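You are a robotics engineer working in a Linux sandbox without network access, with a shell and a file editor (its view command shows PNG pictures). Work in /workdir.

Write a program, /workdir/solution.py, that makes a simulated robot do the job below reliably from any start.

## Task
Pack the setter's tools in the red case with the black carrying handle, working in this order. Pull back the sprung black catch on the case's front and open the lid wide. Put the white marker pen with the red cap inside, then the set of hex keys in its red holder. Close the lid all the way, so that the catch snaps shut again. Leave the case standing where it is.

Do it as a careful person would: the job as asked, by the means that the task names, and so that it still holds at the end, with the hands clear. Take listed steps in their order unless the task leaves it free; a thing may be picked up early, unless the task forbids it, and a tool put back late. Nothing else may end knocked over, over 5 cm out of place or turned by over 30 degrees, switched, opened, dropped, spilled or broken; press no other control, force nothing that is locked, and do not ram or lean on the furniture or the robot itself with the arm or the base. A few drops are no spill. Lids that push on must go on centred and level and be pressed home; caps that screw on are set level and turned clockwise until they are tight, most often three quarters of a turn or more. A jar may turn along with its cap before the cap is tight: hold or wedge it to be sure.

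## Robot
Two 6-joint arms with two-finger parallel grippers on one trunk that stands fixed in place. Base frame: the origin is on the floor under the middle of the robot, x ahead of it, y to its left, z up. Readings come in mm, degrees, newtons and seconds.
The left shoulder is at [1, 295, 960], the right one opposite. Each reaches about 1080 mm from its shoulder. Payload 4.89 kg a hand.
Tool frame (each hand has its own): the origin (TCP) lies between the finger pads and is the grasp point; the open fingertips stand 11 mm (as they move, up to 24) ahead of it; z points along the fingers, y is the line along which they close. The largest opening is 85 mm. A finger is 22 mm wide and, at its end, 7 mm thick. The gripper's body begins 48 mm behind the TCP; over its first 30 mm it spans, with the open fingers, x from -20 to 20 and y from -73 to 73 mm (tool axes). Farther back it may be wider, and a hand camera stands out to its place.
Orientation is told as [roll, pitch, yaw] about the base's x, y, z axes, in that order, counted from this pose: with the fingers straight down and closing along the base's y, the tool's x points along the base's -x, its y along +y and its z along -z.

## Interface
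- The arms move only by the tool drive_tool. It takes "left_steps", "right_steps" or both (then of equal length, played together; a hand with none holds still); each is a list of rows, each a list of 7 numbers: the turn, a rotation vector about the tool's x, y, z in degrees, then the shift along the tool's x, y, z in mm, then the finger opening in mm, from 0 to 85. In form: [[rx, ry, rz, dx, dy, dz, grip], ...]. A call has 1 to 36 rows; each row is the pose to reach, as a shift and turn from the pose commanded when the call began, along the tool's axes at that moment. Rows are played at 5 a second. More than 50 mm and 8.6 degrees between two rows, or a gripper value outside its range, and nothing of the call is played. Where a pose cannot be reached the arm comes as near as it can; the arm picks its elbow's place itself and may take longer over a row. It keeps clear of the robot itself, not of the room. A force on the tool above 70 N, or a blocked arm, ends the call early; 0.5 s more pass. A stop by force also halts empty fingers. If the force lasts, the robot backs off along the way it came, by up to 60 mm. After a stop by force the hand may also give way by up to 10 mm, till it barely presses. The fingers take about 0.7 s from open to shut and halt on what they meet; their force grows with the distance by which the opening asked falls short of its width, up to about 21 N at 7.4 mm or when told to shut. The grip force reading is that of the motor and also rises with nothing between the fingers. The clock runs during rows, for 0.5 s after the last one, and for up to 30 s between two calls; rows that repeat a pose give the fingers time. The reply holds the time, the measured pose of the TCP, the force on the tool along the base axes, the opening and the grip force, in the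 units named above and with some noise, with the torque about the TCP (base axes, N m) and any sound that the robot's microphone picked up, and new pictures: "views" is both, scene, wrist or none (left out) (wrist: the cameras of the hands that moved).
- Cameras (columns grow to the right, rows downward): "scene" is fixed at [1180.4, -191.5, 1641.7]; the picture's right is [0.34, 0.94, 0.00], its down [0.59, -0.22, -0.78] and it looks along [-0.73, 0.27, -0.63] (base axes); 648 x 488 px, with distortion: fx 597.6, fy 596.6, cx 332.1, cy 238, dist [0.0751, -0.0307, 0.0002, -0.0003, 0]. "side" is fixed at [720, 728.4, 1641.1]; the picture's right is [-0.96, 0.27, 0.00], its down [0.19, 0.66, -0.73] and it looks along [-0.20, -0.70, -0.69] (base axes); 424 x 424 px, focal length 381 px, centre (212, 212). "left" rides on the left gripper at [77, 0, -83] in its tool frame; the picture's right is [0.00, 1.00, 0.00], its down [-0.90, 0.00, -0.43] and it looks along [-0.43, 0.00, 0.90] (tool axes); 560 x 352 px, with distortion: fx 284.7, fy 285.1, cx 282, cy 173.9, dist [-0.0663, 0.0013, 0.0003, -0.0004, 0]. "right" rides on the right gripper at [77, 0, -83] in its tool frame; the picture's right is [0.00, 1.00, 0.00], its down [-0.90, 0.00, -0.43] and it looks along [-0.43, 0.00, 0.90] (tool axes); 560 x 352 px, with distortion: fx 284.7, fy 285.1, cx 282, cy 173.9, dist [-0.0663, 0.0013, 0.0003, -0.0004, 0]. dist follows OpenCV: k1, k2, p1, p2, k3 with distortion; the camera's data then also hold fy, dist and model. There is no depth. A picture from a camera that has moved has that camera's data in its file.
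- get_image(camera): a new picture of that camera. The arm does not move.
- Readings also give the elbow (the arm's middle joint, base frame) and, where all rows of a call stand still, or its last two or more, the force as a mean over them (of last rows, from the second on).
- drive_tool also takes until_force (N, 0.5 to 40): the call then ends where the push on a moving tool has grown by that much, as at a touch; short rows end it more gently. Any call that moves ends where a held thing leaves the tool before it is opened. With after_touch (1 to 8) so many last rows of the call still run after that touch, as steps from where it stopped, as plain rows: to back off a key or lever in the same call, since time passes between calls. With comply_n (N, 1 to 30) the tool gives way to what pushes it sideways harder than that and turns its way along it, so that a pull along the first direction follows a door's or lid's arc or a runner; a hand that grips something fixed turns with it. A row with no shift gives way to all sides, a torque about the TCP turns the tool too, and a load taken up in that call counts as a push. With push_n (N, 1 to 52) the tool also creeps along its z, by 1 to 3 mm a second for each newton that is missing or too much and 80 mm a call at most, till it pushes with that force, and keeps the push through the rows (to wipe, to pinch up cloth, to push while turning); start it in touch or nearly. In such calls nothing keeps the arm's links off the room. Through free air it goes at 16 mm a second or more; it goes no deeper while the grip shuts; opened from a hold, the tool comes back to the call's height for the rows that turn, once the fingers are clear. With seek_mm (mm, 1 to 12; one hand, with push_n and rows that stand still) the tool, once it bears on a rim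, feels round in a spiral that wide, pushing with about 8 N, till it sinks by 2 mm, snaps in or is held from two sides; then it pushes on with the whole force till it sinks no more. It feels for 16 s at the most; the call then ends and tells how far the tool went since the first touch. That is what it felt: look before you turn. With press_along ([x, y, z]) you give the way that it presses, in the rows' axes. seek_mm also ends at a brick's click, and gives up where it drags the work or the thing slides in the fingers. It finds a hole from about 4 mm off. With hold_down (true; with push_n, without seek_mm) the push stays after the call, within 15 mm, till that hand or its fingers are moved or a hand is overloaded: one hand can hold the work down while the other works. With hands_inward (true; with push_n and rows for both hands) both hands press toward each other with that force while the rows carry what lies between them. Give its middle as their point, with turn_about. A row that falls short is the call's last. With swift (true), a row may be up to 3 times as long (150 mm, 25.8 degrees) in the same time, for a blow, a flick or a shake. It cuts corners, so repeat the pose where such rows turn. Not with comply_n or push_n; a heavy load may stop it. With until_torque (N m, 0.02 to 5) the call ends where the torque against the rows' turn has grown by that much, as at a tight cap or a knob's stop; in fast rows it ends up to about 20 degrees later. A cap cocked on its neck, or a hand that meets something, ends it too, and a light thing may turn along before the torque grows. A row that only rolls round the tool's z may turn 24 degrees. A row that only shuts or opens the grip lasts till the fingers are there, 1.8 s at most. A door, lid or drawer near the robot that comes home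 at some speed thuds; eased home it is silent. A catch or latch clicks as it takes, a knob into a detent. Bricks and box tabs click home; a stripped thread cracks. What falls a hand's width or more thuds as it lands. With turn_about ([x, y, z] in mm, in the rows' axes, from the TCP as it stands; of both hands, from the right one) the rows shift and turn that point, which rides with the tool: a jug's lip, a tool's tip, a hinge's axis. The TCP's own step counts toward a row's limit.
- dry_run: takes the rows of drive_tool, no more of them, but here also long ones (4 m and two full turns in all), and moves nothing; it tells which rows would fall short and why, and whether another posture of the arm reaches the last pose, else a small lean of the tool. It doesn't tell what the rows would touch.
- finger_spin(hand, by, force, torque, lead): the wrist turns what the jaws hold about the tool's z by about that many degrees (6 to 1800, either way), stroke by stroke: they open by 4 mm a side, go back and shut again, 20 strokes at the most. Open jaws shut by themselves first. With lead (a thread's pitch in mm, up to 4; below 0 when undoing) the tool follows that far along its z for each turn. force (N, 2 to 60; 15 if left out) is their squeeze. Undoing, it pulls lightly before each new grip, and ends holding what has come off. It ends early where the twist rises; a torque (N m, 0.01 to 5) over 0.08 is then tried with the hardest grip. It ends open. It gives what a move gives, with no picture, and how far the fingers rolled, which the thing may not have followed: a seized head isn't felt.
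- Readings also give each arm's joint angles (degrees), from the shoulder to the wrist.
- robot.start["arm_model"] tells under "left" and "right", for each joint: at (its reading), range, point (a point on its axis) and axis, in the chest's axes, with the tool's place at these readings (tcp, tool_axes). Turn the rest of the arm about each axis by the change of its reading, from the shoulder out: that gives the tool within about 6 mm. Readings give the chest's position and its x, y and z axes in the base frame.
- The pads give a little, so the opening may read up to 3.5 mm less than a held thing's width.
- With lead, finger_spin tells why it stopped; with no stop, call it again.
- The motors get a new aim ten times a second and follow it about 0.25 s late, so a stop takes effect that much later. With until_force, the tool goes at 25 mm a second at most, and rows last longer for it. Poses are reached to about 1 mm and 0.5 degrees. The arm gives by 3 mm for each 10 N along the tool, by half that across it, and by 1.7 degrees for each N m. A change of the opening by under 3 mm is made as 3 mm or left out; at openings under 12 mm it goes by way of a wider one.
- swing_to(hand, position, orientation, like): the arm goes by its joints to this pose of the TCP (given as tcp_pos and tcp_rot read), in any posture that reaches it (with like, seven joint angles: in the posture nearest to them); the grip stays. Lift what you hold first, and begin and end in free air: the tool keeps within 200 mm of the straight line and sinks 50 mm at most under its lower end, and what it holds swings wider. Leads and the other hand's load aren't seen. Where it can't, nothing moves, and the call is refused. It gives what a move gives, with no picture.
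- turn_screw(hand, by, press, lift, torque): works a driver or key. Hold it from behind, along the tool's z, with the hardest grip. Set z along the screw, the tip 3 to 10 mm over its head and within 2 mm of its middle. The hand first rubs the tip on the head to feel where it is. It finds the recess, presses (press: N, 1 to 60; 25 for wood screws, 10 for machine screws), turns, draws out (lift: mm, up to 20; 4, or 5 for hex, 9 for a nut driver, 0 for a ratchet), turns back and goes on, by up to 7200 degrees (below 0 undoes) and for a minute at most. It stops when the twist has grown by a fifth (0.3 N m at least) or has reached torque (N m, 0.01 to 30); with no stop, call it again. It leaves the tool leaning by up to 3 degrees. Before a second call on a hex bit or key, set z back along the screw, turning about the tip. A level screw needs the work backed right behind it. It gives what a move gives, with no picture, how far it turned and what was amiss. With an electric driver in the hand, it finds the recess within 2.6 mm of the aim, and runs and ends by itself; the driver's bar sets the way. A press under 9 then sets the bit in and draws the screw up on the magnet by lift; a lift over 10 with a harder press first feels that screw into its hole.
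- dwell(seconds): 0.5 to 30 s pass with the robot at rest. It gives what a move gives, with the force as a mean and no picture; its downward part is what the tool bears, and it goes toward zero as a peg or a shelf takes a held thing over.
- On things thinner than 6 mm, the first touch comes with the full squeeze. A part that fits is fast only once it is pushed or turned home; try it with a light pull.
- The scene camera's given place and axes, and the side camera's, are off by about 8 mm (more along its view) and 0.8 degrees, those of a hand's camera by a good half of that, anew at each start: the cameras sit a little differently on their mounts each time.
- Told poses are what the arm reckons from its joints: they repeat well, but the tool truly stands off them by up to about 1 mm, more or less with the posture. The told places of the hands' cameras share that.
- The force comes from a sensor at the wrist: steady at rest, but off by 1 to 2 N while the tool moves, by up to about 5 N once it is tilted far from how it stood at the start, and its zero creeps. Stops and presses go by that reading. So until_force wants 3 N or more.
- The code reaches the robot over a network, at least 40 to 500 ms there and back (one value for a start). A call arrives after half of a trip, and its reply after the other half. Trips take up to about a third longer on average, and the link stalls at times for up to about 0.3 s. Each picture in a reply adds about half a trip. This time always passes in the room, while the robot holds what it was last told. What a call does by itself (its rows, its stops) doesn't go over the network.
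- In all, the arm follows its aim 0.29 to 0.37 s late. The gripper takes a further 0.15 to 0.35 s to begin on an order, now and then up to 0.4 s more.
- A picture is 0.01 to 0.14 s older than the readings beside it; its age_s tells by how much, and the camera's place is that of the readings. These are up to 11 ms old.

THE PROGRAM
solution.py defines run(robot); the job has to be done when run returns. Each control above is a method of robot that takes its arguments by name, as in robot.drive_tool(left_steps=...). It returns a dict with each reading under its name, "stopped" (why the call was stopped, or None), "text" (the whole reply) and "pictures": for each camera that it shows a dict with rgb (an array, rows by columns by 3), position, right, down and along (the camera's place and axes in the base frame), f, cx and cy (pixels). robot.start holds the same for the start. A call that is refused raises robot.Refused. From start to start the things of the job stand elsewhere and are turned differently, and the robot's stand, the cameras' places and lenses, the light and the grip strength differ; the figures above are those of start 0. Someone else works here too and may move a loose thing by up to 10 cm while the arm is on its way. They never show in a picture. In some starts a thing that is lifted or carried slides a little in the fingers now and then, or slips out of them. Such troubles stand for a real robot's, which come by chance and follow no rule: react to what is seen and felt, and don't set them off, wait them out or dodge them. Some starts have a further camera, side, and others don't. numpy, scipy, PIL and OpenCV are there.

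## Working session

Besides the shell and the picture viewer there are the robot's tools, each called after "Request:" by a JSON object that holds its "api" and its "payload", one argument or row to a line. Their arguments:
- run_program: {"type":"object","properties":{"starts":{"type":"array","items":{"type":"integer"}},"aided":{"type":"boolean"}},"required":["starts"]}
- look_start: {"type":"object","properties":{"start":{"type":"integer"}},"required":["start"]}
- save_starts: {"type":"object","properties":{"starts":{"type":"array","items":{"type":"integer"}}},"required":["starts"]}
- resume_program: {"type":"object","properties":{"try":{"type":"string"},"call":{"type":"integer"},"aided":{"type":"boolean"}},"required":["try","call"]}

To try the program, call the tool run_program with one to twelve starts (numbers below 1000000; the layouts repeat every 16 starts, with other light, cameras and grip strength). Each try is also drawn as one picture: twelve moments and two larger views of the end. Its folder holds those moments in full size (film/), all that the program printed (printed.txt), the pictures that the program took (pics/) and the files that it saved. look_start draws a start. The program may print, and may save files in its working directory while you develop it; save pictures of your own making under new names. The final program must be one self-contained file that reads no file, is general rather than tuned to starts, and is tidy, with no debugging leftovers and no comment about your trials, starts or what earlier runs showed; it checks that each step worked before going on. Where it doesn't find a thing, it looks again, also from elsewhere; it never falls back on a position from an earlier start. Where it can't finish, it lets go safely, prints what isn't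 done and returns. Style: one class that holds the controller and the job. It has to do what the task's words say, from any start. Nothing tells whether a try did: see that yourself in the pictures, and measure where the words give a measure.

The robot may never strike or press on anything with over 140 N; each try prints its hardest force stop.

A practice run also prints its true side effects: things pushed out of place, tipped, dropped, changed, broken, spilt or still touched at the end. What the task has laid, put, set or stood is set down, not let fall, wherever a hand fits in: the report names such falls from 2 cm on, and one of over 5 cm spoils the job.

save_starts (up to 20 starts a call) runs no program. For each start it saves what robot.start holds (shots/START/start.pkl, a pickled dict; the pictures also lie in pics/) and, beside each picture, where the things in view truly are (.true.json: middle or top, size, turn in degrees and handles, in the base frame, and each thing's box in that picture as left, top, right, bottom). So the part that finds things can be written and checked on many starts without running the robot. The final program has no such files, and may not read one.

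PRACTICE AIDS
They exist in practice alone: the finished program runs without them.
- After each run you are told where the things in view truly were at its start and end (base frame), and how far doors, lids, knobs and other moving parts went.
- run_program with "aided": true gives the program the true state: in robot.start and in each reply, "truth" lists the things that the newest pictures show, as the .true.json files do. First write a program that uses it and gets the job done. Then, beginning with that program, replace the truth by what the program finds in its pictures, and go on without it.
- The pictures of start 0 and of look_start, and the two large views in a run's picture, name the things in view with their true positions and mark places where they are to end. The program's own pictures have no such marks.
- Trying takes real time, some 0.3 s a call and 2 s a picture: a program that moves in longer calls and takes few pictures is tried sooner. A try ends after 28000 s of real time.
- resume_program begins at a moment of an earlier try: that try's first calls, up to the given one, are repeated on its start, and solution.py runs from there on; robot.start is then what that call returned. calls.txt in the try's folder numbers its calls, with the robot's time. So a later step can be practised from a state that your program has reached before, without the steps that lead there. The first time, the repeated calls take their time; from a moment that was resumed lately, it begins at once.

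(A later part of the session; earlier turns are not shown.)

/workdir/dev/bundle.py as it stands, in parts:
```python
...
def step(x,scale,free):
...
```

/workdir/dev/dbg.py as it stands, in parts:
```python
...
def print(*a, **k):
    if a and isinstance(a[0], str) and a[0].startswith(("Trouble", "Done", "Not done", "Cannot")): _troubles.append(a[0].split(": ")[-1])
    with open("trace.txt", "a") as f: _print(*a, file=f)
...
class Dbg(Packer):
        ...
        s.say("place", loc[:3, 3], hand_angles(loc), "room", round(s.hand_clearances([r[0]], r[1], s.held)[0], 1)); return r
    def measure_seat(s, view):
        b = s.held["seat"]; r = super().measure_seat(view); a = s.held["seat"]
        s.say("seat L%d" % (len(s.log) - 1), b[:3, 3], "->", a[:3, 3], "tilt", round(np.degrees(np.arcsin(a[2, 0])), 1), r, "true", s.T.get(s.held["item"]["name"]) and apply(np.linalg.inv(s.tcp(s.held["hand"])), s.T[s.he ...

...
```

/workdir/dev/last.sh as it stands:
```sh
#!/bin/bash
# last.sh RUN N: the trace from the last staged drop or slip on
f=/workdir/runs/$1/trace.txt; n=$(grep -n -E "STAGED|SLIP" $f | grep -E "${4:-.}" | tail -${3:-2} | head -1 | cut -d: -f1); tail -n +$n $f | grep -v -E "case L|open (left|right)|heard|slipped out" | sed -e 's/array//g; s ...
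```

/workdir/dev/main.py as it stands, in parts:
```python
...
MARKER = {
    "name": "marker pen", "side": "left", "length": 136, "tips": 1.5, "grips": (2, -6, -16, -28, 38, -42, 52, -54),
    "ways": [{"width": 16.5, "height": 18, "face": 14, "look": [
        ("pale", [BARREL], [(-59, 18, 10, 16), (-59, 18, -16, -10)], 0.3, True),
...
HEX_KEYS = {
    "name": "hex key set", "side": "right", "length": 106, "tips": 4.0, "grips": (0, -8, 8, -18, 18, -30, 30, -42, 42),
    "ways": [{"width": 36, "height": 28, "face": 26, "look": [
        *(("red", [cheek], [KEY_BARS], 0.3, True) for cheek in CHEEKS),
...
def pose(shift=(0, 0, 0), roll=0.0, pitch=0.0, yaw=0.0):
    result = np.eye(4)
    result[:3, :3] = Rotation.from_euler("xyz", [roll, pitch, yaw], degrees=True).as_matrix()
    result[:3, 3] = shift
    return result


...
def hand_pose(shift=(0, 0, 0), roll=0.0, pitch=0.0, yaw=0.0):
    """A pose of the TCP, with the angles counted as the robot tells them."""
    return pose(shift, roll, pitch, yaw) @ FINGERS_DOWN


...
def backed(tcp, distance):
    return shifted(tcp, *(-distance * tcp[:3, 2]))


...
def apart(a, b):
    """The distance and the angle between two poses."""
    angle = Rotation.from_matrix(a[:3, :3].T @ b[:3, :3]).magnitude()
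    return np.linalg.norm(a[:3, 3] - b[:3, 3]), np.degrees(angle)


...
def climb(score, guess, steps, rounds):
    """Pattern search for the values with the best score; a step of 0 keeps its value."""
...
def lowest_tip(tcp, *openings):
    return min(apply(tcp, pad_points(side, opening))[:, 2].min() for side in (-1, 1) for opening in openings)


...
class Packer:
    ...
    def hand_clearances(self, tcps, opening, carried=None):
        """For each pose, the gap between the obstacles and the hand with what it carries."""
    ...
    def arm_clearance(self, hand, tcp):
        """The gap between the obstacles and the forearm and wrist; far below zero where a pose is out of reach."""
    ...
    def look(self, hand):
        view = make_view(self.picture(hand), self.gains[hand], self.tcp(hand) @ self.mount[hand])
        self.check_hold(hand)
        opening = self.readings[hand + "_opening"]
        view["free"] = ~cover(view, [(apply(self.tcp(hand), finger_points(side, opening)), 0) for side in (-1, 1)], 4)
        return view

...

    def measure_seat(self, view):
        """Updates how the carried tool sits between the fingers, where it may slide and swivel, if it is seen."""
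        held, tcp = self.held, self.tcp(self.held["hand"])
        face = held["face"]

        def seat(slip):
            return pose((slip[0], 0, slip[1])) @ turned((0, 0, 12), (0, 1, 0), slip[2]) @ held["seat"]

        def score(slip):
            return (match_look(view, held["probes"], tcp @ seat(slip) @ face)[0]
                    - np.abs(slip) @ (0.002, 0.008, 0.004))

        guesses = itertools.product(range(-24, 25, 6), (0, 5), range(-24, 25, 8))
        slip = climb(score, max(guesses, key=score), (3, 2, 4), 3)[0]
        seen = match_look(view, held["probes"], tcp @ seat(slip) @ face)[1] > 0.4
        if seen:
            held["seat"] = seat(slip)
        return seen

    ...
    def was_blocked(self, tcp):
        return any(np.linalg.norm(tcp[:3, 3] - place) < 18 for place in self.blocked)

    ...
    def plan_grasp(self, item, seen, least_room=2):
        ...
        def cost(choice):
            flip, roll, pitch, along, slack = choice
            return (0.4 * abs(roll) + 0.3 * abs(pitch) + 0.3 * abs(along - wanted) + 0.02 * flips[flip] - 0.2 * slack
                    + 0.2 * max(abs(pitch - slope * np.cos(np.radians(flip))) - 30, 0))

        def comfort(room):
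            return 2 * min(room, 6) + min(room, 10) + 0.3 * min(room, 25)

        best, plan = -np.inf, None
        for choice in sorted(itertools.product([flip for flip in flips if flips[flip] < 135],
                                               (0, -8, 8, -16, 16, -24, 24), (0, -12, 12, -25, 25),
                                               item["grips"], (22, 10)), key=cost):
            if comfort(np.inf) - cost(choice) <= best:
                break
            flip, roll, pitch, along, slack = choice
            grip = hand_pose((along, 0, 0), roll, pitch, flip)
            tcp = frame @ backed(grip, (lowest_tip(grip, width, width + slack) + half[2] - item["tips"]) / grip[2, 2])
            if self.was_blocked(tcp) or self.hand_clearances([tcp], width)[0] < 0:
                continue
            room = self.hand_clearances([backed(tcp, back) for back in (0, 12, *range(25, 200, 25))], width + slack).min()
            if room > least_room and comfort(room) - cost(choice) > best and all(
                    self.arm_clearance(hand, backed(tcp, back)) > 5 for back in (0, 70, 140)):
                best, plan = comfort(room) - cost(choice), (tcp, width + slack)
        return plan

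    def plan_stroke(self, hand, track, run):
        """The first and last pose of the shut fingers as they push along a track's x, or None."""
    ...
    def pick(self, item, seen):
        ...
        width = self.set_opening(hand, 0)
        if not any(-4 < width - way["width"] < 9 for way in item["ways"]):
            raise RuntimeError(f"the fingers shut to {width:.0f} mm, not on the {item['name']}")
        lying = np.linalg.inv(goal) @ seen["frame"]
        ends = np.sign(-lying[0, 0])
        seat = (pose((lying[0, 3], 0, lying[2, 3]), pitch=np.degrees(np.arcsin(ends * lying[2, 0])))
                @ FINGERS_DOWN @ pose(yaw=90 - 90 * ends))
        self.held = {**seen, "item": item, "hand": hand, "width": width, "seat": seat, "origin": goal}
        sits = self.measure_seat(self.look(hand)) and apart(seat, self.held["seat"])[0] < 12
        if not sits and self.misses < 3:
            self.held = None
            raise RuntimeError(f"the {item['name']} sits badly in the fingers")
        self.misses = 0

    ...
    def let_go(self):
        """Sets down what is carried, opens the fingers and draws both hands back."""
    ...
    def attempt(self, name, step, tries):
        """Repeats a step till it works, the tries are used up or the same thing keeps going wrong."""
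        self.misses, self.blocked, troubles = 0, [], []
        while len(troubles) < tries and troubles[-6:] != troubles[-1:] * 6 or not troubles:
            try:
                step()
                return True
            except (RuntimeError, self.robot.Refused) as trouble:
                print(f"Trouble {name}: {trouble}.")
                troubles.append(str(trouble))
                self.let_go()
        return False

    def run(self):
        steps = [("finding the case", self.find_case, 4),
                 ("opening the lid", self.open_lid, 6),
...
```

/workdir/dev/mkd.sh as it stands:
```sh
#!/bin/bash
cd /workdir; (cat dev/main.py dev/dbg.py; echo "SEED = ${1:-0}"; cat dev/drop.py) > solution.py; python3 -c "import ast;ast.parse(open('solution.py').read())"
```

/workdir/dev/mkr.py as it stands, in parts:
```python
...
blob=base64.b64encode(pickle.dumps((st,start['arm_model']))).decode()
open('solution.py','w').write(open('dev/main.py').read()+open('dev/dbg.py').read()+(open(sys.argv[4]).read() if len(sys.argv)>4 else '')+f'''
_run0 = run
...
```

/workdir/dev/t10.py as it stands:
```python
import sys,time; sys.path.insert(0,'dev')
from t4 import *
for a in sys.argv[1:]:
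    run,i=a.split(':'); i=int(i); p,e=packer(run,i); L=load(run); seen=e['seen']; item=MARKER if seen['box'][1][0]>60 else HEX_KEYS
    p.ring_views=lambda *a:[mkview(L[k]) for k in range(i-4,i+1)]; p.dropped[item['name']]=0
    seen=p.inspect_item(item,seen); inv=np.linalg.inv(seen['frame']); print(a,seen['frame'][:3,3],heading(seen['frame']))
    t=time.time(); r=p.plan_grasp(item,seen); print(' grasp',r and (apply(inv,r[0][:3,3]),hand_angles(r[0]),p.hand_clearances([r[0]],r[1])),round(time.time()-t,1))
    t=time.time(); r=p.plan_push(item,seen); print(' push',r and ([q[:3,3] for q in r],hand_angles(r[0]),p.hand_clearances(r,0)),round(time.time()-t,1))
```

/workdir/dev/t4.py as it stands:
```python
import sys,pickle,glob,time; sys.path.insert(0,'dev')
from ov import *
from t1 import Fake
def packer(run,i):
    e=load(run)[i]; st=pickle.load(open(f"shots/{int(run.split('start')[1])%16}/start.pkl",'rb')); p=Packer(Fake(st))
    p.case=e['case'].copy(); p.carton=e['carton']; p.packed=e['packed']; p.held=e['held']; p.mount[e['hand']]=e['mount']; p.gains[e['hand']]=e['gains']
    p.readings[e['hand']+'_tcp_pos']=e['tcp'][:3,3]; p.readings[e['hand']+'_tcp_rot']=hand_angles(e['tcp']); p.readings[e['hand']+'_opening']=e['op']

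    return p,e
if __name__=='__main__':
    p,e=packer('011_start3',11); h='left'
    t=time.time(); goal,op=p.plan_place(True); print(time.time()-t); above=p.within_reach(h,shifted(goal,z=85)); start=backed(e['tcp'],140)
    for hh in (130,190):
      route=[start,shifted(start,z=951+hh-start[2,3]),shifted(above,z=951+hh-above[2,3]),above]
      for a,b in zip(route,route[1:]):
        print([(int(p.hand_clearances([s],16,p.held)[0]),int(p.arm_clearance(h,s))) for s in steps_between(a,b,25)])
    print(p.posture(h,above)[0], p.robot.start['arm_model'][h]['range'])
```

View /workdir/view/m.png

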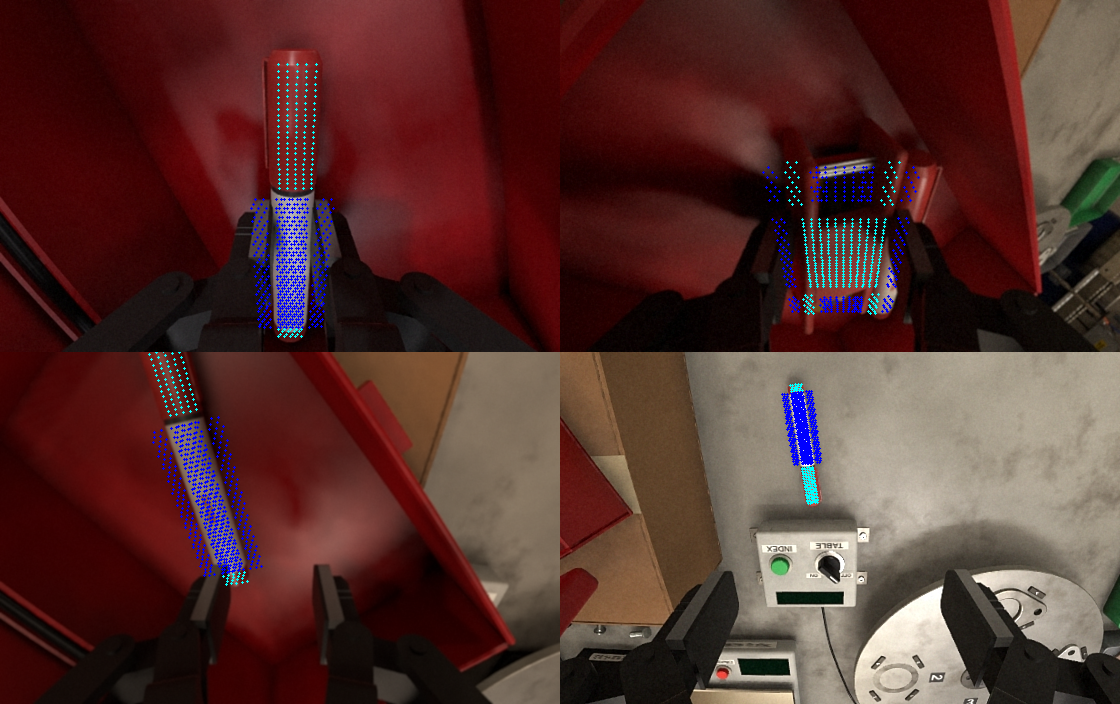

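```bash
cd /workdir; python3 - <<'E'
s=open('dev/main.py').read()
def rep(a,b,n=1):
    global s
    assert s.count(a)==n,(a,s.count(a)); s=s.replace(a,b)
rep('''    def measure_seat(self, view):
        """Updates how the carried tool sits between the fingers, where it may slide and swivel, if it is seen."""''',
'''    def measure_seat(self, view, lifted=True):
        """Updates how the gripped tool sits between the fingers, where it may slide and swivel, if it is seen."""''')
rep('''        guesses = itertools.product(range(-24, 25, 6), (0, 5), range(-24, 25, 8))
        slip = climb(score, max(guesses, key=score), (3, 2, 4), 3)[0]
''','''        freedom = np.array([1, lifted, lifted])
        guesses = freedom * list(itertools.product(range(-24, 25, 6), (0, 5), range(-24, 25, 8)))
        slip = climb(score, max(guesses, key=score), freedom * (3, 2, 4), 3)[0]
''')
rep('''        sits = self.measure_seat(self.look(hand)) and apart(seat, self.held["seat"])[0] < 12
        if not sits and self.misses < 3:
''','''        sits = self.measure_seat(self.look(hand), lifted=False) and apart(seat, self.held["seat"])[0] < 12
        # A slanted grip rolls the tool, which changes its look.
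        if not sits and self.misses < 3 and abs(lying[1, 2]) < 0.2:
''')
rep('''"name": "marker pen", "side": "left", "length": 136, "tips": 1.5, "grips": (2, -6, -16, -28, 38, -42, 52, -54),
''','''"name": "marker pen", "side": "left", "length": 136, "rounding": 8.25,
    "tip height": 1.5, "grips": (2, -6, -16, -28, 38, -42, 52, -54),
''')
rep('''"name": "hex key set", "side": "right", "length": 106, "tips": 4.0, "grips": (0, -8, 8, -18, 18, -30, 30, -42, 42),
''','''"name": "hex key set", "side": "right", "length": 106, "rounding": 0,
    "tip height": 4.0, "grips": (0, -8, 8, -18, 18, -28, 28, -38, 38),
''')
old=s[s.index('            grip = hand_pose((along, 0, 0), roll, pitch, flip)'):s.index('        return plan\n\n    def plan_stroke')]
rep(old,'''            grip = hand_pose((along, 0, 0), roll, pitch, flip)
            opening = 2 * (np.abs(grip[1:3, 1]) @ (half[1:] - item["rounding"]) + item["rounding"]) + slack
            tcp = frame @ backed(grip, (lowest_tip(grip, width, opening) + half[2] - item["tip height"]) / grip[2, 2])
            if self.was_blocked(tcp) or self.hand_clearances([tcp], width)[0] < 0:
                continue
            room = self.hand_clearances([backed(tcp, back) for back in (0, 12, *range(25, 200, 25))], opening).min()
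            if room > least_room and comfort(room) - cost(choice) > best and all(
                    self.arm_clearance(hand, backed(tcp, back)) > 5 for back in (0, 70, 140)):
                best, plan = comfort(room) - cost(choice), (tcp, opening)
''')
rep('''        self.misses, self.blocked, troubles = 0, [], []
        while len(troubles) < tries and troubles[-6:] != troubles[-1:] * 6 or not troubles:
            try:
                step()
                return True
            except (RuntimeError, self.robot.Refused) as trouble:
                print(f"Trouble {name}: {trouble}.")
                troubles.append(str(trouble))
                self.let_go()
        return False
''','''        self.misses, self.blocked, troubles = 0, [], []
        for _ in range(tries):
            try:
                step()
                return True
            except (RuntimeError, self.robot.Refused) as trouble:
                print(f"Trouble {name}: {trouble}.")
                troubles.append(str(trouble))
                self.let_go()
            if troubles[-5:].count(troubles[-1]) == 5 and "slipped" not in troubles[-1]:
                break
        return False
''')
open('dev/main.py','w').write(s)
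d=open('dev/dbg.py').read()
d=d.replace('def measure_seat(s, view):','def measure_seat(s, view, **k):').replace('super().measure_seat(view)','super().measure_seat(view, **k)')
open('dev/dbg.py','w').write(d)
E
python3 - <<'E'
import sys; sys.path.insert(0,'/workdir/dev')
from main import *
for r,p,f in ((0,0,0),(24,0,0),(24,-25,180),(-16,12,0)):
    g=hand_pose((0,0,0),r,p,f); print(r,p,g[:3,1].round(2), 2*np.abs(g[1:3,1])@(18,14), np.linalg.inv(g)[1,2])
E
```

```text
0 0 [0. 1. 0.] 36.0 0.0
24 0 [0.   0.91 0.41] 44.27626248125605 0.4067366430758001
24 -25 [ 0.17 -0.91  0.37] 43.20923690813047 0.3686285868927442
-16 12 [-0.06  0.96 -0.27] 42.1546135651997 -0.269614018265008
```

```bash
cd /workdir; python3 - <<'E'
s=open('dev/main.py').read()
a='grip = hand_pose((along, 0, 0), roll, pitch, flip)'
assert a in s
s=s.replace(a,'grip = pose((along, 0, 0), roll) @ hand_pose(pitch=pitch, yaw=flip)')
open('dev/main.py','w').write(s)
E
python3 dev/t10.py 030_start219:122 030_start219:187 030_start223:134 022_start211:36; bash dev/mkd.sh 1
```

```text
030_start219:122 [ 592.9 -183.6  832.6] -176.25
 grasp (array([33.6, 10.7, 24. ]), array([ 24.5, -10.9,  -1.2]), array([2.2])) 0.8
 push ([array([ 661.1, -188. ,  847.5]), array([ 615.7, -195. ,  847.5])], array([ -0. , -24. ,  98.8]), array([10.7, 17.3])) 2.3
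030_start219:187 [ 559.9 -169.4  833.1] -179.24316751316618
 grasp None 0.3
 push ([array([ 627.1, -181.6,  847.5]), array([ 581.1, -182.2,  847.5])], array([ -0. , -32. ,  90.8]), array([9. , 9.7])) 0.5
030_start223:134 [513.4 -51.2 967.3] 150.00000000000003
 grasp None 0.6
 push None 0.0
022_start211:36 [815.9 120.8 828.4] -180.0
 grasp (array([-42. ,  -2.8,  19.7]), array([-8.,  0.,  0.]), array([4.2])) 0.6
 push ([array([733.3, 126.8, 848.4]), array([779.1, 130.8, 848.4])], array([ 0., 17., 95.]), array([2.9, 2.2])) 7.0
```

Request:
{"api": "run_program", "payload": {
  "starts": [224,225,226,227,228,229],
  "aided": true
}}

```text
start 224: the program ran to its end; ended at 2154 s after 808 calls; force stops 0; side effects: hex key set was let fall 3 cm into its place; picture: runs/031_start224/film.png
truly, at the start (base frame, mm): tip case lid middle [632.0, 13.0, 1026.0], turned to -0.0 degrees (shut 0.0, open 100.0); marker pen middle [669.0, 386.0, 829.0], turned -163.0 degrees; welding tip case middle [633.0, 12.0, 983.0], turned -128.0 degrees; hex key set middle [469.0, -300.0, 834.0], turned -154.0 degrees; tip case catch middle [570.0, 61.0, 1003.0], turned to -0.0 degrees (shut 0.0, open 40.0)
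truly, at the end (base frame, mm): tip case lid middle [709.0, -49.0, 1084.0], turned to 100.0 degrees (shut 0.0, open 100.0); marker pen middle [641.0, 64.0, 964.0], turned 17.0 degrees; welding tip case middle [631.0, 11.0, 983.0], turned -128.0 degrees; hex key set middle [611.0, 5.0, 968.0], turned 162.0 degrees; tip case catch middle [702.0, -43.0, 1165.0], turned to -0.0 degrees (shut 0.0, open 40.0); taped carton middle [650.0, 0.0, 885.0], turned -90.0 degrees; round table power switch middle [781.0, 302.0, 872.0], turned to 0.0 degrees (shut 0.0, open 90.0); round table index button middle [781.0, 241.0, 865.0], slid to -0.0 (shut 0.0, open 4.0); stud middle [849.0, 111.0, 841.0], turned 88.0 degrees; stud middle [838.0, 120.0, 831.0], turned 175.0 degrees
truly, parts that move: tip case lid turns from 0 (shut) to 100 (open) degrees: -0 at the start, -0 to 100 on the way, 100 at the end; tip case catch turns from 0 (shut) to 40 (open) degrees: -0 at the start, -0 to 30.1 on the way, -0 at the end; round table power switch turns from 0 (shut) to 90 (open) degrees: 0 at the start, 0 to 0 on the way, 0 at the end; round table index button slides from 0 (shut) to 4 (open) mm: -0 at the start, -0 to -0 on the way, -0 at the end; gauge plunger slides from 0 (shut) to 70 (open) mm: 0 at the start, 0 to 0 on the way, 0 at the end; small round table turns from 0 (shut) to 360 (open) degrees: -0 at the start, -0 to -0 on the way, -0 at the end; upper bench drawer slides from 0 (shut) to 360 (open) mm: 0 at the start, 0 to 0 on the way, 0 at the end; lower bench drawer slides from 0 (shut) to 360 (open) mm: 0 at the start, 0 to 0 on the way, 0 at the end
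staged 7 {'the marker pen has been moved.': 1, 'the hex key set is no longer where it was.': 5, 'packing the hex key set, closing the lid, clea': 1}

start 225: the program ran to its end; ended at 1164 s after 492 calls; force stops 0; side effects: paint marker was dropped, not set down; marker pen was let fall 16 cm into its place; picture: runs/031_start225/film.png
truly, at the start (base frame, mm): tip case lid middle [694.0, 53.0, 1026.0], turned to -0.0 degrees (shut 0.0, open 100.0); marker pen middle [695.0, 254.0, 829.0], turned 26.0 degrees; welding tip case middle [696.0, 53.0, 983.0], turned -98.0 degrees; hex key set middle [662.0, -542.0, 834.0], turned 63.0 degrees; tip case catch middle [617.0, 64.0, 1003.0], turned to -0.0 degrees (shut 0.0, open 40.0)
truly, at the end (base frame, mm): tip case lid middle [691.0, 53.0, 1026.0], turned to -0.0 degrees (shut 0.0, open 100.0); marker pen middle [694.0, 83.0, 963.0], turned 42.0 degrees; welding tip case middle [693.0, 53.0, 983.0], turned -97.0 degrees; hex key set middle [676.0, 8.0, 968.0], turned 49.0 degrees; tip case catch middle [614.0, 64.0, 1003.0], turned to -0.0 degrees (shut 0.0, open 40.0); round table power switch middle [831.0, 302.0, 872.0], turned to 0.0 degrees (shut 0.0, open 90.0); round table index button middle [831.0, 241.0, 865.0], slid to -0.0 (shut 0.0, open 4.0)
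truly, parts that move: tip case lid turns from 0 (shut) to 100 (open) degrees: -0 at the start, -0 to 100 on the way, -0 at the end; tip case catch turns from 0 (shut) to 40 (open) degrees: -0 at the start, -0 to 35.6 on the way, -0 at the end; round table power switch turns from 0 (shut) to 90 (open) degrees: 0 at the start, 0 to 0 on the way, 0 at the end; round table index button slides from 0 (shut) to 4 (open) mm: -0 at the start, -0 to -0 on the way, -0 at the end; gauge plunger slides from 0 (shut) to 70 (open) mm: 0 at the start, 0 to 0 on the way, 0 at the end; small round table turns from 0 (shut) to 360 (open) degrees: -0 at the start, -0 to -0 on the way, -0 at the end; reset button slides from 0 (shut) to 4 (open) mm: -0 at the start, -0 to -0 on the way, -0 at the end; jog button slides from 0 (shut) to 4 (open) mm: -0 at the start, -0 to -0 on the way, -0 at the end
staged 8 {'the hex key set has been moved.': 2, 'both tools are in the case and its catch is sh': 1}

start 226: the program ran to its end; ended at 859 s after 384 calls; force stops 0; side effects: paint marker was dropped, not set down; hex keys was dropped, not set down; marker pen was let fall 14 cm into its place; hex key set was let fall 8 cm into its place; picture: runs/031_start226/film.png
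truly, at the start (base frame, mm): tip case lid middle [673.0, 59.0, 1026.0], turned to -0.0 degrees (shut 0.0, open 100.0); marker pen middle [677.0, 383.0, 829.0], turned -68.0 degrees; welding tip case middle [675.0, 59.0, 983.0], turned -104.0 degrees; hex key set middle [463.0, -341.0, 834.0], turned 65.0 degrees; tip case catch middle [597.0, 78.0, 1003.0], turned to -0.0 degrees (shut 0.0, open 40.0)
truly, at the end (base frame, mm): tip case lid middle [667.0, 59.0, 1026.0], turned to -0.0 degrees (shut 0.0, open 100.0); marker pen middle [671.0, 99.0, 964.0], turned -159.0 degrees; welding tip case middle [669.0, 58.0, 983.0], turned -104.0 degrees; hex key set middle [664.0, 15.0, 972.0], turned 36.0 degrees; tip case catch middle [591.0, 78.0, 1003.0], turned to -0.0 degrees (shut 0.0, open 40.0); round table power switch middle [781.0, 302.0, 872.0], turned to 0.0 degrees (shut 0.0, open 90.0); round table index button middle [781.0, 241.0, 865.0], slid to -0.0 (shut 0.0, open 4.0); steel flange middle [837.0, 525.0, 891.0], turned -90.0 degrees; bare studded flange middle [785.0, -415.0, 837.0], turned -98.0 degrees
truly, parts that move: tip case lid turns from 0 (shut) to 100 (open) degrees: -0 at the start, -0 to 100 on the way, -0 at the end; tip case catch turns from 0 (shut) to 40 (open) degrees: -0 at the start, -0 to 39.2 on the way, -0 at the end; round table power switch turns from 0 (shut) to 90 (open) degrees: 0 at the start, 0 to 0 on the way, 0 at the end; round table index button slides from 0 (shut) to 4 (open) mm: -0 at the start, -0 to -0 on the way, -0 at the end; gauge plunger slides from 0 (shut) to 70 (open) mm: 0 at the start, 0 to 0 on the way, 0 at the end; scale tare button slides from 0 (shut) to 4 (open) mm: -0 at the start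, -0 to -0 on the way, -0 at the end; small round table turns from 0 (shut) to 360 (open) degrees: -0 at the start, -0 to -0 on the way, -0 at the end; scale power button slides from 0 (shut) to 4 (open) mm: -0 at the start, -0 to -0 on the way, -0 at the end
staged 8 {'the marker pen has been moved.': 1, 'both tools are in the case and its catch is sh': 1}

start 227: the program ran to its end; ended at 1712 s after 558 calls; force stops 0; side effects: none; picture: runs/031_start227/film.png
truly, at the start (base frame, mm): tip case lid middle [644.0, -96.0, 1026.0], turned to -0.0 degrees (shut 0.0, open 100.0); marker pen middle [652.0, 298.0, 829.0], turned 86.0 degrees; welding tip case middle [646.0, -96.0, 983.0], turned -112.0 degrees; hex key set middle [475.0, -264.0, 834.0], turned -6.0 degrees; tip case catch middle [572.0, -67.0, 1003.0], turned to -0.0 degrees (shut 0.0, open 40.0)
truly, at the end (base frame, mm): tip case lid middle [737.0, -133.0, 1084.0], turned to 100.0 degrees (shut 0.0, open 100.0); marker pen middle [867.0, 124.0, 829.0], turned 4.0 degrees; welding tip case middle [645.0, -97.0, 983.0], turned -112.0 degrees; hex key set middle [475.0, -264.0, 834.0], turned -6.0 degrees; round table power switch middle [781.0, 252.0, 872.0], turned to 0.0 degrees (shut 0.0, open 90.0); round table index button middle [781.0, 191.0, 865.0], slid to -0.0 (shut 0.0, open 4.0); scale power button middle [986.0, 78.0, 861.0], slid to -0.0 (shut 0.0, open 4.0); stud middle [861.0, 75.0, 840.0], turned -87.0 degrees; steel cup middle [860.0, 70.0, 845.0], turned -90.0 degrees; stud middle [849.0, 61.0, 841.0], turned 88.0 degrees; stud middle [867.0, 69.0, 831.0], turned 175.0 degrees; stud middle [882.0, 70.0, 831.0], turned -5.0 degrees; scale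 tare button middle [986.0, 32.0, 861.0], slid to -0.0 (shut 0.0, open 4.0); stud middle [853.0, 70.0, 831.0], turned -5.0 degrees; stud middle [838.0, 70.0, 831.0], turned 175.0 degrees; scale pan middle [1092.0, 100.0, 869.0], slid to -0.0 (shut 0.0, open 8.0)
truly, parts that move: tip case lid turns from 0 (shut) to 100 (open) degrees: -0 at the start, -0 to 100 on the way, 100 at the end; tip case catch turns from 0 (shut) to 40 (open) degrees: -0 at the start, -0 to 30.4 on the way, -0 at the end; round table power switch turns from 0 (shut) to 90 (open) degrees: 0 at the start, 0 to 0 on the way, 0 at the end; round table index button slides from 0 (shut) to 4 (open) mm: -0 at the start, -0 to -0 on the way, -0 at the end; gauge plunger slides from 0 (shut) to 70 (open) mm: 0 at the start, 0 to 0 on the way, 0 at the end; scale power button slides from 0 (shut) to 4 (open) mm: -0 at the start, -0 to -0 on the way, -0 at the end; scale tare button slides from 0 (shut) to 4 (open) mm: -0 at the start, -0 to -0 on the way, -0 at the end; scale pan slides from 0 (shut) to 8 (open) mm: -0 at the start, -0 to -0 on the way, -0 at the end
staged 1 {'the marker pen is no longer where it was.': 13, 'there is no room to take the marker pen.': 7, 'packing the marker pen, packing the hex key se': 1}

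start 228: the program ran to its end; ended at 919 s after 378 calls; force stops 0; side effects: hex keys was dropped, not set down; picture: runs/031_start228/film.png
truly, at the start (base frame, mm): tip case lid middle [616.0, -31.0, 1026.0], turned to -0.0 degrees (shut 0.0, open 100.0); marker pen middle [600.0, 373.0, 829.0], turned -100.0 degrees; welding tip case middle [618.0, -31.0, 983.0], turned -75.0 degrees; hex key set middle [619.0, -414.0, 834.0], turned 12.0 degrees; tip case catch middle [541.0, -52.0, 1003.0], turned to -0.0 degrees (shut 0.0, open 40.0); taped carton middle [650.0, 0.0, 885.0], turned -90.0 degrees; round table index button middle [781.0, 241.0, 865.0], slid to -0.0 (shut 0.0, open 4.0); round table power switch middle [781.0, 302.0, 872.0], turned to 0.0 degrees (shut 0.0, open 90.0)
truly, at the end (base frame, mm): tip case lid middle [614.0, -34.0, 1026.0], turned to -0.0 degrees (shut 0.0, open 100.0); marker pen middle [607.0, -1.0, 964.0], turned 145.0 degrees; welding tip case middle [616.0, -34.0, 983.0], turned -74.0 degrees; hex key set middle [634.0, -67.0, 968.0], turned -44.0 degrees; tip case catch middle [539.0, -55.0, 1003.0], turned to -0.0 degrees (shut 0.0, open 40.0); round table power switch middle [781.0, 302.0, 872.0], turned to 0.0 degrees (shut 0.0, open 90.0); round table index button middle [781.0, 241.0, 865.0], slid to -0.0 (shut 0.0, open 4.0)
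truly, parts that move: tip case lid turns from 0 (shut) to 100 (open) degrees: -0 at the start, -0 to 100 on the way, -0 at the end; tip case catch turns from 0 (shut) to 40 (open) degrees: -0 at the start, -0 to 38.7 on the way, -0 at the end; round table index button slides from 0 (shut) to 4 (open) mm: -0 at the start, -0 to -0 on the way, -0 at the end; round table power switch turns from 0 (shut) to 90 (open) degrees: 0 at the start, 0 to 0 on the way, 0 at the end; gauge plunger slides from 0 (shut) to 70 (open) mm: 0 at the start, 0 to 0 on the way, 0 at the end; small round table turns from 0 (shut) to 360 (open) degrees: -0 at the start, -0 to -0 on the way, -0 at the end; first press button slides from 0 (shut) to 4 (open) mm: -0 at the start, -0 to -0 on the way, -0 at the end; reset button slides from 0 (shut) to 4 (open) mm: -0 at the start, -0 to -0 on the way, -0 at the end
staged 8 {'both tools are in the case and its catch is sh': 1}

start 229: the program ran to its end; ended at 1231 s after 393 calls; force stops 0; side effects: paint marker on the floor; picture: runs/031_start229/film.png
truly, at the start (base frame, mm): tip case lid middle [624.0, -15.0, 1026.0], turned to -0.0 degrees (shut 0.0, open 100.0); marker pen middle [581.0, 311.0, 829.0], turned 46.0 degrees; welding tip case middle [625.0, -14.0, 983.0], turned -49.0 degrees; hex key set middle [605.0, -487.0, 834.0], turned 23.0 degrees; tip case catch middle [564.0, -66.0, 1003.0], turned to -0.0 degrees (shut 0.0, open 40.0)
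truly, at the end (base frame, mm): tip case lid middle [701.0, 50.0, 1084.0], turned to 100.0 degrees (shut 0.0, open 100.0); welding tip case middle [626.0, -14.0, 983.0], turned -50.0 degrees; hex key set middle [605.0, -487.0, 834.0], turned 23.0 degrees; tip case catch middle [694.0, 45.0, 1165.0], turned to -0.0 degrees (shut 0.0, open 40.0); taped carton middle [650.0, 0.0, 885.0], turned -90.0 degrees
truly, parts that move: tip case lid turns from 0 (shut) to 100 (open) degrees: -0 at the start, -0 to 100 on the way, 100 at the end; tip case catch turns from 0 (shut) to 40 (open) degrees: -0 at the start, -0 to 31.1 on the way, -0 at the end; round table power switch turns from 0 (shut) to 90 (open) degrees: 0 at the start, 0 to 0 on the way, 0 at the end; round table index button slides from 0 (shut) to 4 (open) mm: -0 at the start, -0 to -0 on the way, -0 at the end; gauge plunger slides from 0 (shut) to 70 (open) mm: 0 at the start, 0 to 0 on the way, 0 at the end; small round table turns from 0 (shut) to 360 (open) degrees: -0 at the start, -0 to -0 on the way, -0 at the end; scale power button slides from 0 (shut) to 4 (open) mm: -0 at the start, -0 to -0 on the way, -0 at the end; first press button slides from 0 (shut) to 4 (open) mm: -0 at the start, -0 to -0 on the way, -0 at the end
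staged 1 {'the marker pen is nowhere to be seen.': 5, 'packing the marker pen, packing the hex key se': 1}
```

```bash
cd /workdir; bash dev/last.sh 031_start224 16 1; echo; bash dev/last.sh 031_start227 24 1; echo; bash dev/last.sh 031_start229 4 2; grep -B6 -E "Trouble.*(has been moved)" runs/031_start225/trace.txt | grep -E "Trouble|inspect|grasp|seat|open .* 0 |feel" | sed -e 's/array//g; s/np.float64//g; s/  */ /g' | cut -c1-170
```

```text
[1700s c697] SLIP hex key set after 7.4s from origin [ -8.8 -33.8 69.1] in case [ 9.8 -63.4 110.2] None
[1714s c704] find L252 hex key set ('case', ([607.9, 6.3, 967.1]), 162.8, 1, 1.85) 12.0 true ([611.0, 5.0, 968.0], 162.0, 180)
[1759s c715] find L257 hex key set ('case', ([608.9, 6. , 967.1]), -16.5, 1, 2.14) 12.0 true ([611.0, 5.0, 968.0], 162.0, 180)
[1759s c715] inspect L257 ('case', ([608.7, 6. , 967.1]), -17, 'slope', 0) clutter None true ([611.0, 5.0, 968.0], 162.0, 180, [954.0, 982.0])
[1759s c715] grasp ([23.0, -6.0, 21.0], [16.0, -12.0, -21.0], 64.32326701665545) 7.3
[1778s c718] find L258 hex key set ('case', ([609.3, 6.3, 967.1]), 162.8, 0.77, 1.26) 12.0 true ([611.0, 5.0, 968.0], 162.0, 180)
[1778s c718] grasp ([-23.0, 6.0, 21.0], [16.0, -12.0, -21.0], 64.32326701665545) 7.3
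[1796s c720] find L259 hex key set None None true ([611.0, 5.0, 968.0], 162.0, 180)
Trouble packing the hex key set: the hex key set is no longer where it was.
[1824s c727] find L261 hex key set ('case', ([608.5, 6. , 967.1]), 163.5, 1, 2.17) 12.0 true ([611.0, 5.0, 968.0], 162.0, 180)
[1868s c738] find L266 hex key set ('case', ([609. , 5.8, 967.1]), 163.5, 1, 2.16) 12.0 true ([611.0, 5.0, 968.0], 162.0, 180)
[1868s c738] inspect L266 ('case', ([608.9, 6.4, 967.1]), 163, 'slope', 0) clutter None true ([611.0, 5.0, 968.0], 162.0, 180, [954.0, 982.0])
[1882s c741] find L267 hex key set None None true ([611.0, 5.0, 968.0], 162.0, 180)
Trouble packing the hex key set: the hex key set is no longer where it was.
[1906s c747] find L269 hex key set ('case', ([608. , 6.1, 967.2]), 162.8, 1, 2.0) 12.0 true ([611.0, 5.0, 968.0], 162.0, 180)
[1949s c758] find L274 hex key set ('case', ([608.5, 6. , 967.2]), 163.5, 1, 2.17) 12.0 true ([611.0, 5.0, 968.0], 162.0, 180)

[118s c53] SLIP marker pen after 14.0s from origin [ 1.5 -157.1 365.5] in case [-79.5 225. 260.1] None
[125s c57] find L13 marker pen ('bench', ([689.3, 119.3, 829.3]), -7.5, 1, 1.97) 5.0 true ([690.0, 118.0, 830.0], -8.0, 126)
[145s c68] find L18 marker pen ('bench', ([690.1, 117.7, 829.3]), -6.8, 1, 2.11) 5.0 true ([690.0, 118.0, 830.0], -8.0, 126)
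[145s c68] inspect L18 ('bench', ([689.7, 117.7, 829.3]), -7, 'slope', 0) clutter 10554 true ([690.0, 118.0, 830.0], -8.0, 126, [815.0, 844.0])
[145s c68] grasp None None
[145s c68] push ([([83.5, 16.8, 19.9]), ([37.7, 20.8, 19.9])], ([ 0. , 24. , 78.2]), 'room', ([3.5, 5.7]))
[165s c71] feel left 0.5 None [-0.5, -0.1, 1.1]
[168s c72] feel left 0.3 None [0.0, -0.4, 0.5]
[179s c76] find L19 marker pen ('bench', ([651.4, 115.2, 829.3]), 0.8, 1, 2.13) 5.0 true ([653.0, 114.0, 830.0], 0.0, 126)
[198s c87] find L24 marker pen ('bench', ([651.9, 114.2, 829.3]), 0.8, 1, 2.28) 5.0 true ([653.0, 114.0, 830.0], 0.0, 126)
[198s c87] inspect L24 ('bench', ([651.8, 114.2, 829.3]), 1, 'slope', 0) clutter 7127 true ([653.0, 114.0, 830.0], 0.0, 126, [815.0, 844.0])
[198s c87] grasp None None
[198s c87] push ([([-82. , 17.1, 19.4]), ([44. , 17.1, 19.4])], ([ -0. , -32. , -89.2]), 'room', ([7.4, 9. ]))
[233s c90] feel left 0.7 None [-0.7, 0.8, 0.8]
[239s c91] feel left 0.8 None [-1.1, 0.4, 1.1]
[251s c95] find L25 marker pen ('bench', ([768. , 117.5, 829.3]), 0.8, 1, 1.98) 5.0 true ([770.0, 117.0, 830.0], 0.0, 126)
[273s c106] find L30 marker pen ('bench', ([769.5, 115.5, 829.3]), 1.5, 1, 2.16) 5.0 true ([770.0, 117.0, 830.0], 0.0, 126)
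[273s c106] inspect L30 ('bench', ([769.5, 116. , 829.3]), 1, 'slope', 0) clutter 12827 true ([770.0, 117.0, 830.0], 0.0, 126, [815.0, 844.0])
[273s c106] grasp ([57.0, 6.0, 23.0], [-16.0, 12.0, -3.0], 26.9134560337255) 2.4
[285s c109] find L31 marker pen None None true ([770.0, 117.0, 830.0], 0.0, 126)
Trouble packing the marker pen: the marker pen is no longer where it was.
[297s c114] find L32 marker pen ('bench', ([766.7, 118.4, 829.3]), 2.3, 1, 1.83) 5.0 true ([770.0, 117.0, 830.0], 0.0, 126)
[318s c125] find L37 marker pen ('bench', ([769.2, 115.9, 829.3]), 0.8, 1, 2.16) 5.0 true ([770.0, 117.0, 830.0], 0.0, 126)
[318s c125] inspect L37 ('bench', ([769.2, 115.9, 829.3]), 1, 'slope', 0) clutter 13712 true ([770.0, 117.0, 830.0], 0.0, 126, [815.0, 844.0])

[123s c53] STAGED marker pen at [-31.8 118.2 130. ] -> case [ 10.9 119.6 -941.7] -197 carton [ -97.3 81.3 -941.6] -157.0 tilt 179 [-1.0, 18.0]
[123s c53] SLIP marker pen after 13.9s from origin [ -18.4 -279.2 234.9] in case [-16.6 75.9 129.4] None
[137s c60] find L14 marker pen None None true ([555.0, 85.0, 9.0], -157.0, 179)
[155s c63] find L15 marker pen None None true ([555.0, 85.0, 9.0], -157.0, 179)
[961s c422] inspect L142 ('case', ([677.8, 6.1, 966.9]), -131, 'slope', 0) clutter None true ([679.0, 7.0, 968.0], 48.0, 180, [954.0, 982.0])
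[961s c422] grasp ([-13.0, 6.0, 21.0], [16.0, -12.0, 45.0], 52.32326701665546) 4.1
[984s c428] feel left 0.7 None [0.2, -0.6, 1.8]
Trouble packing the hex key set: the hex key set has been moved.
[1032s c447] inspect L152 ('case', ([678.2, 5.9, 967.2]), -131, 'slope', 0) clutter None true ([679.0, 7.0, 968.0], 48.0, 180, [954.0, 982.0])
[1059s c453] feel left 0.9 None [0.4, -0.7, 2.1]
Trouble packing the hex key set: the hex key set has been moved.
```

```bash
cd /workdir; cat dev/t8.py; python3 dev/t8.py 031_start227:18 031_start227:24 031_start227:30; head -40 runs/031_start227/trace.txt | tail -16 | sed -e 's/array//g; s/np.float64//g; s/  */ /g' | cut -c1-170
```

```text
"""t8.py run:idx ... -> recomputed clutter overlays"""
import sys,time; sys.path.insert(0,'dev')
from t4 import *
def tops_of(run,i):
    p,e=packer(run,i); L=load(run); seen=e['seen']; views=[p.showing('bench',mkview(L[k])) for k in range(i-4,i+1)]
    views=[{**v,'free':v['free']&~cover(v,[(apply(seen['frame'],corners(seen['box'],4)),4)])} for v in views]
    t=time.time(); P=standing_points(views,(*seen['frame'][:2,3],p.support('bench')[0])); print(run,i,len(P),round(time.time()-t,1))
    return p,e,P[box_distance(seen['frame'],seen['box'],P)>7]
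if __name__=='__main__':
  ims=[]
  for a in sys.argv[1:]:
    run,i=a.split(':'); p,e,P=tops_of(run,int(i)); v=mkview(e); s=1.1; H=int(352*s+.5)
    im=cv2.resize(np.ascontiguousarray(e['pic']['rgb'][...,::-1]),(616,H),interpolation=cv2.INTER_CUBIC)
    top=np.full((H,H,3),60,np.uint8); c=e['seen']['frame'][:3,3]
    col=cv2.applyColorMap(np.uint8(np.clip((P[:,2]-820)*2,0,255))[:,None],cv2.COLORMAP_JET)[:,0] if len(P) else []
    for pp,q,k in zip(project(v,P)[0],P,col):
        cv2.circle(im,tuple(np.int32((pp+.5)*s)),0,k.tolist(),-1); cv2.circle(top,tuple(np.int32((q-c)[1::-1]*1.1+H/2)),1,k.tolist(),-1)
    for fr,box in ((e['seen']['frame'],e['seen']['box']),(level_frame(p.carton),CARTON)):
        B=apply(fr,corners(box)); cv2.polylines(top,[cv2.convexHull(np.int32((B-c)[:,1::-1]*1.1+H/2))],True,(255,255,255))
    ims.append(np.hstack([im,top]))
  cv2.imwrite('view/m.png',np.vstack(ims))
031_start227 18 1237 2.9
031_start227 24 823 2.3
031_start227 30 1556 1.9
[125s c57] find L13 marker pen ('bench', ([689.3, 119.3, 829.3]), -7.5, 1, 1.97) 5.0 true ([690.0, 118.0, 830.0], -8.0, 126)
[145s c68] find L18 marker pen ('bench', ([690.1, 117.7, 829.3]), -6.8, 1, 2.11) 5.0 true ([690.0, 118.0, 830.0], -8.0, 126)
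[145s c68] inspect L18 ('bench', ([689.7, 117.7, 829.3]), -7, 'slope', 0) clutter 10554 true ([690.0, 118.0, 830.0], -8.0, 126, [815.0, 844.0])
[145s c68] grasp None None
[145s c68] push ([([83.5, 16.8, 19.9]), ([37.7, 20.8, 19.9])], ([ 0. , 24. , 78.2]), 'room', ([3.5, 5.7]))
[165s c71] feel left 0.5 None [-0.5, -0.1, 1.1]
[168s c72] feel left 0.3 None [0.0, -0.4, 0.5]
[179s c76] find L19 marker pen ('bench', ([651.4, 115.2, 829.3]), 0.8, 1, 2.13) 5.0 true ([653.0, 114.0, 830.0], 0.0, 126)
[198s c87] find L24 marker pen ('bench', ([651.9, 114.2, 829.3]), 0.8, 1, 2.28) 5.0 true ([653.0, 114.0, 830.0], 0.0, 126)
[198s c87] inspect L24 ('bench', ([651.8, 114.2, 829.3]), 1, 'slope', 0) clutter 7127 true ([653.0, 114.0, 830.0], 0.0, 126, [815.0, 844.0])
[198s c87] grasp None None
[198s c87] push ([([-82. , 17.1, 19.4]), ([44. , 17.1, 19.4])], ([ -0. , -32. , -89.2]), 'room', ([7.4, 9. ]))
[233s c90] feel left 0.7 None [-0.7, 0.8, 0.8]
[239s c91] feel left 0.8 None [-1.1, 0.4, 1.1]
[251s c95] find L25 marker pen ('bench', ([768. , 117.5, 829.3]), 0.8, 1, 1.98) 5.0 true ([770.0, 117.0, 830.0], 0.0, 126)
[273s c106] find L30 marker pen ('bench', ([769.5, 115.5, 829.3]), 1.5, 1, 2.16) 5.0 true ([770.0, 117.0, 830.0], 0.0, 126)
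```

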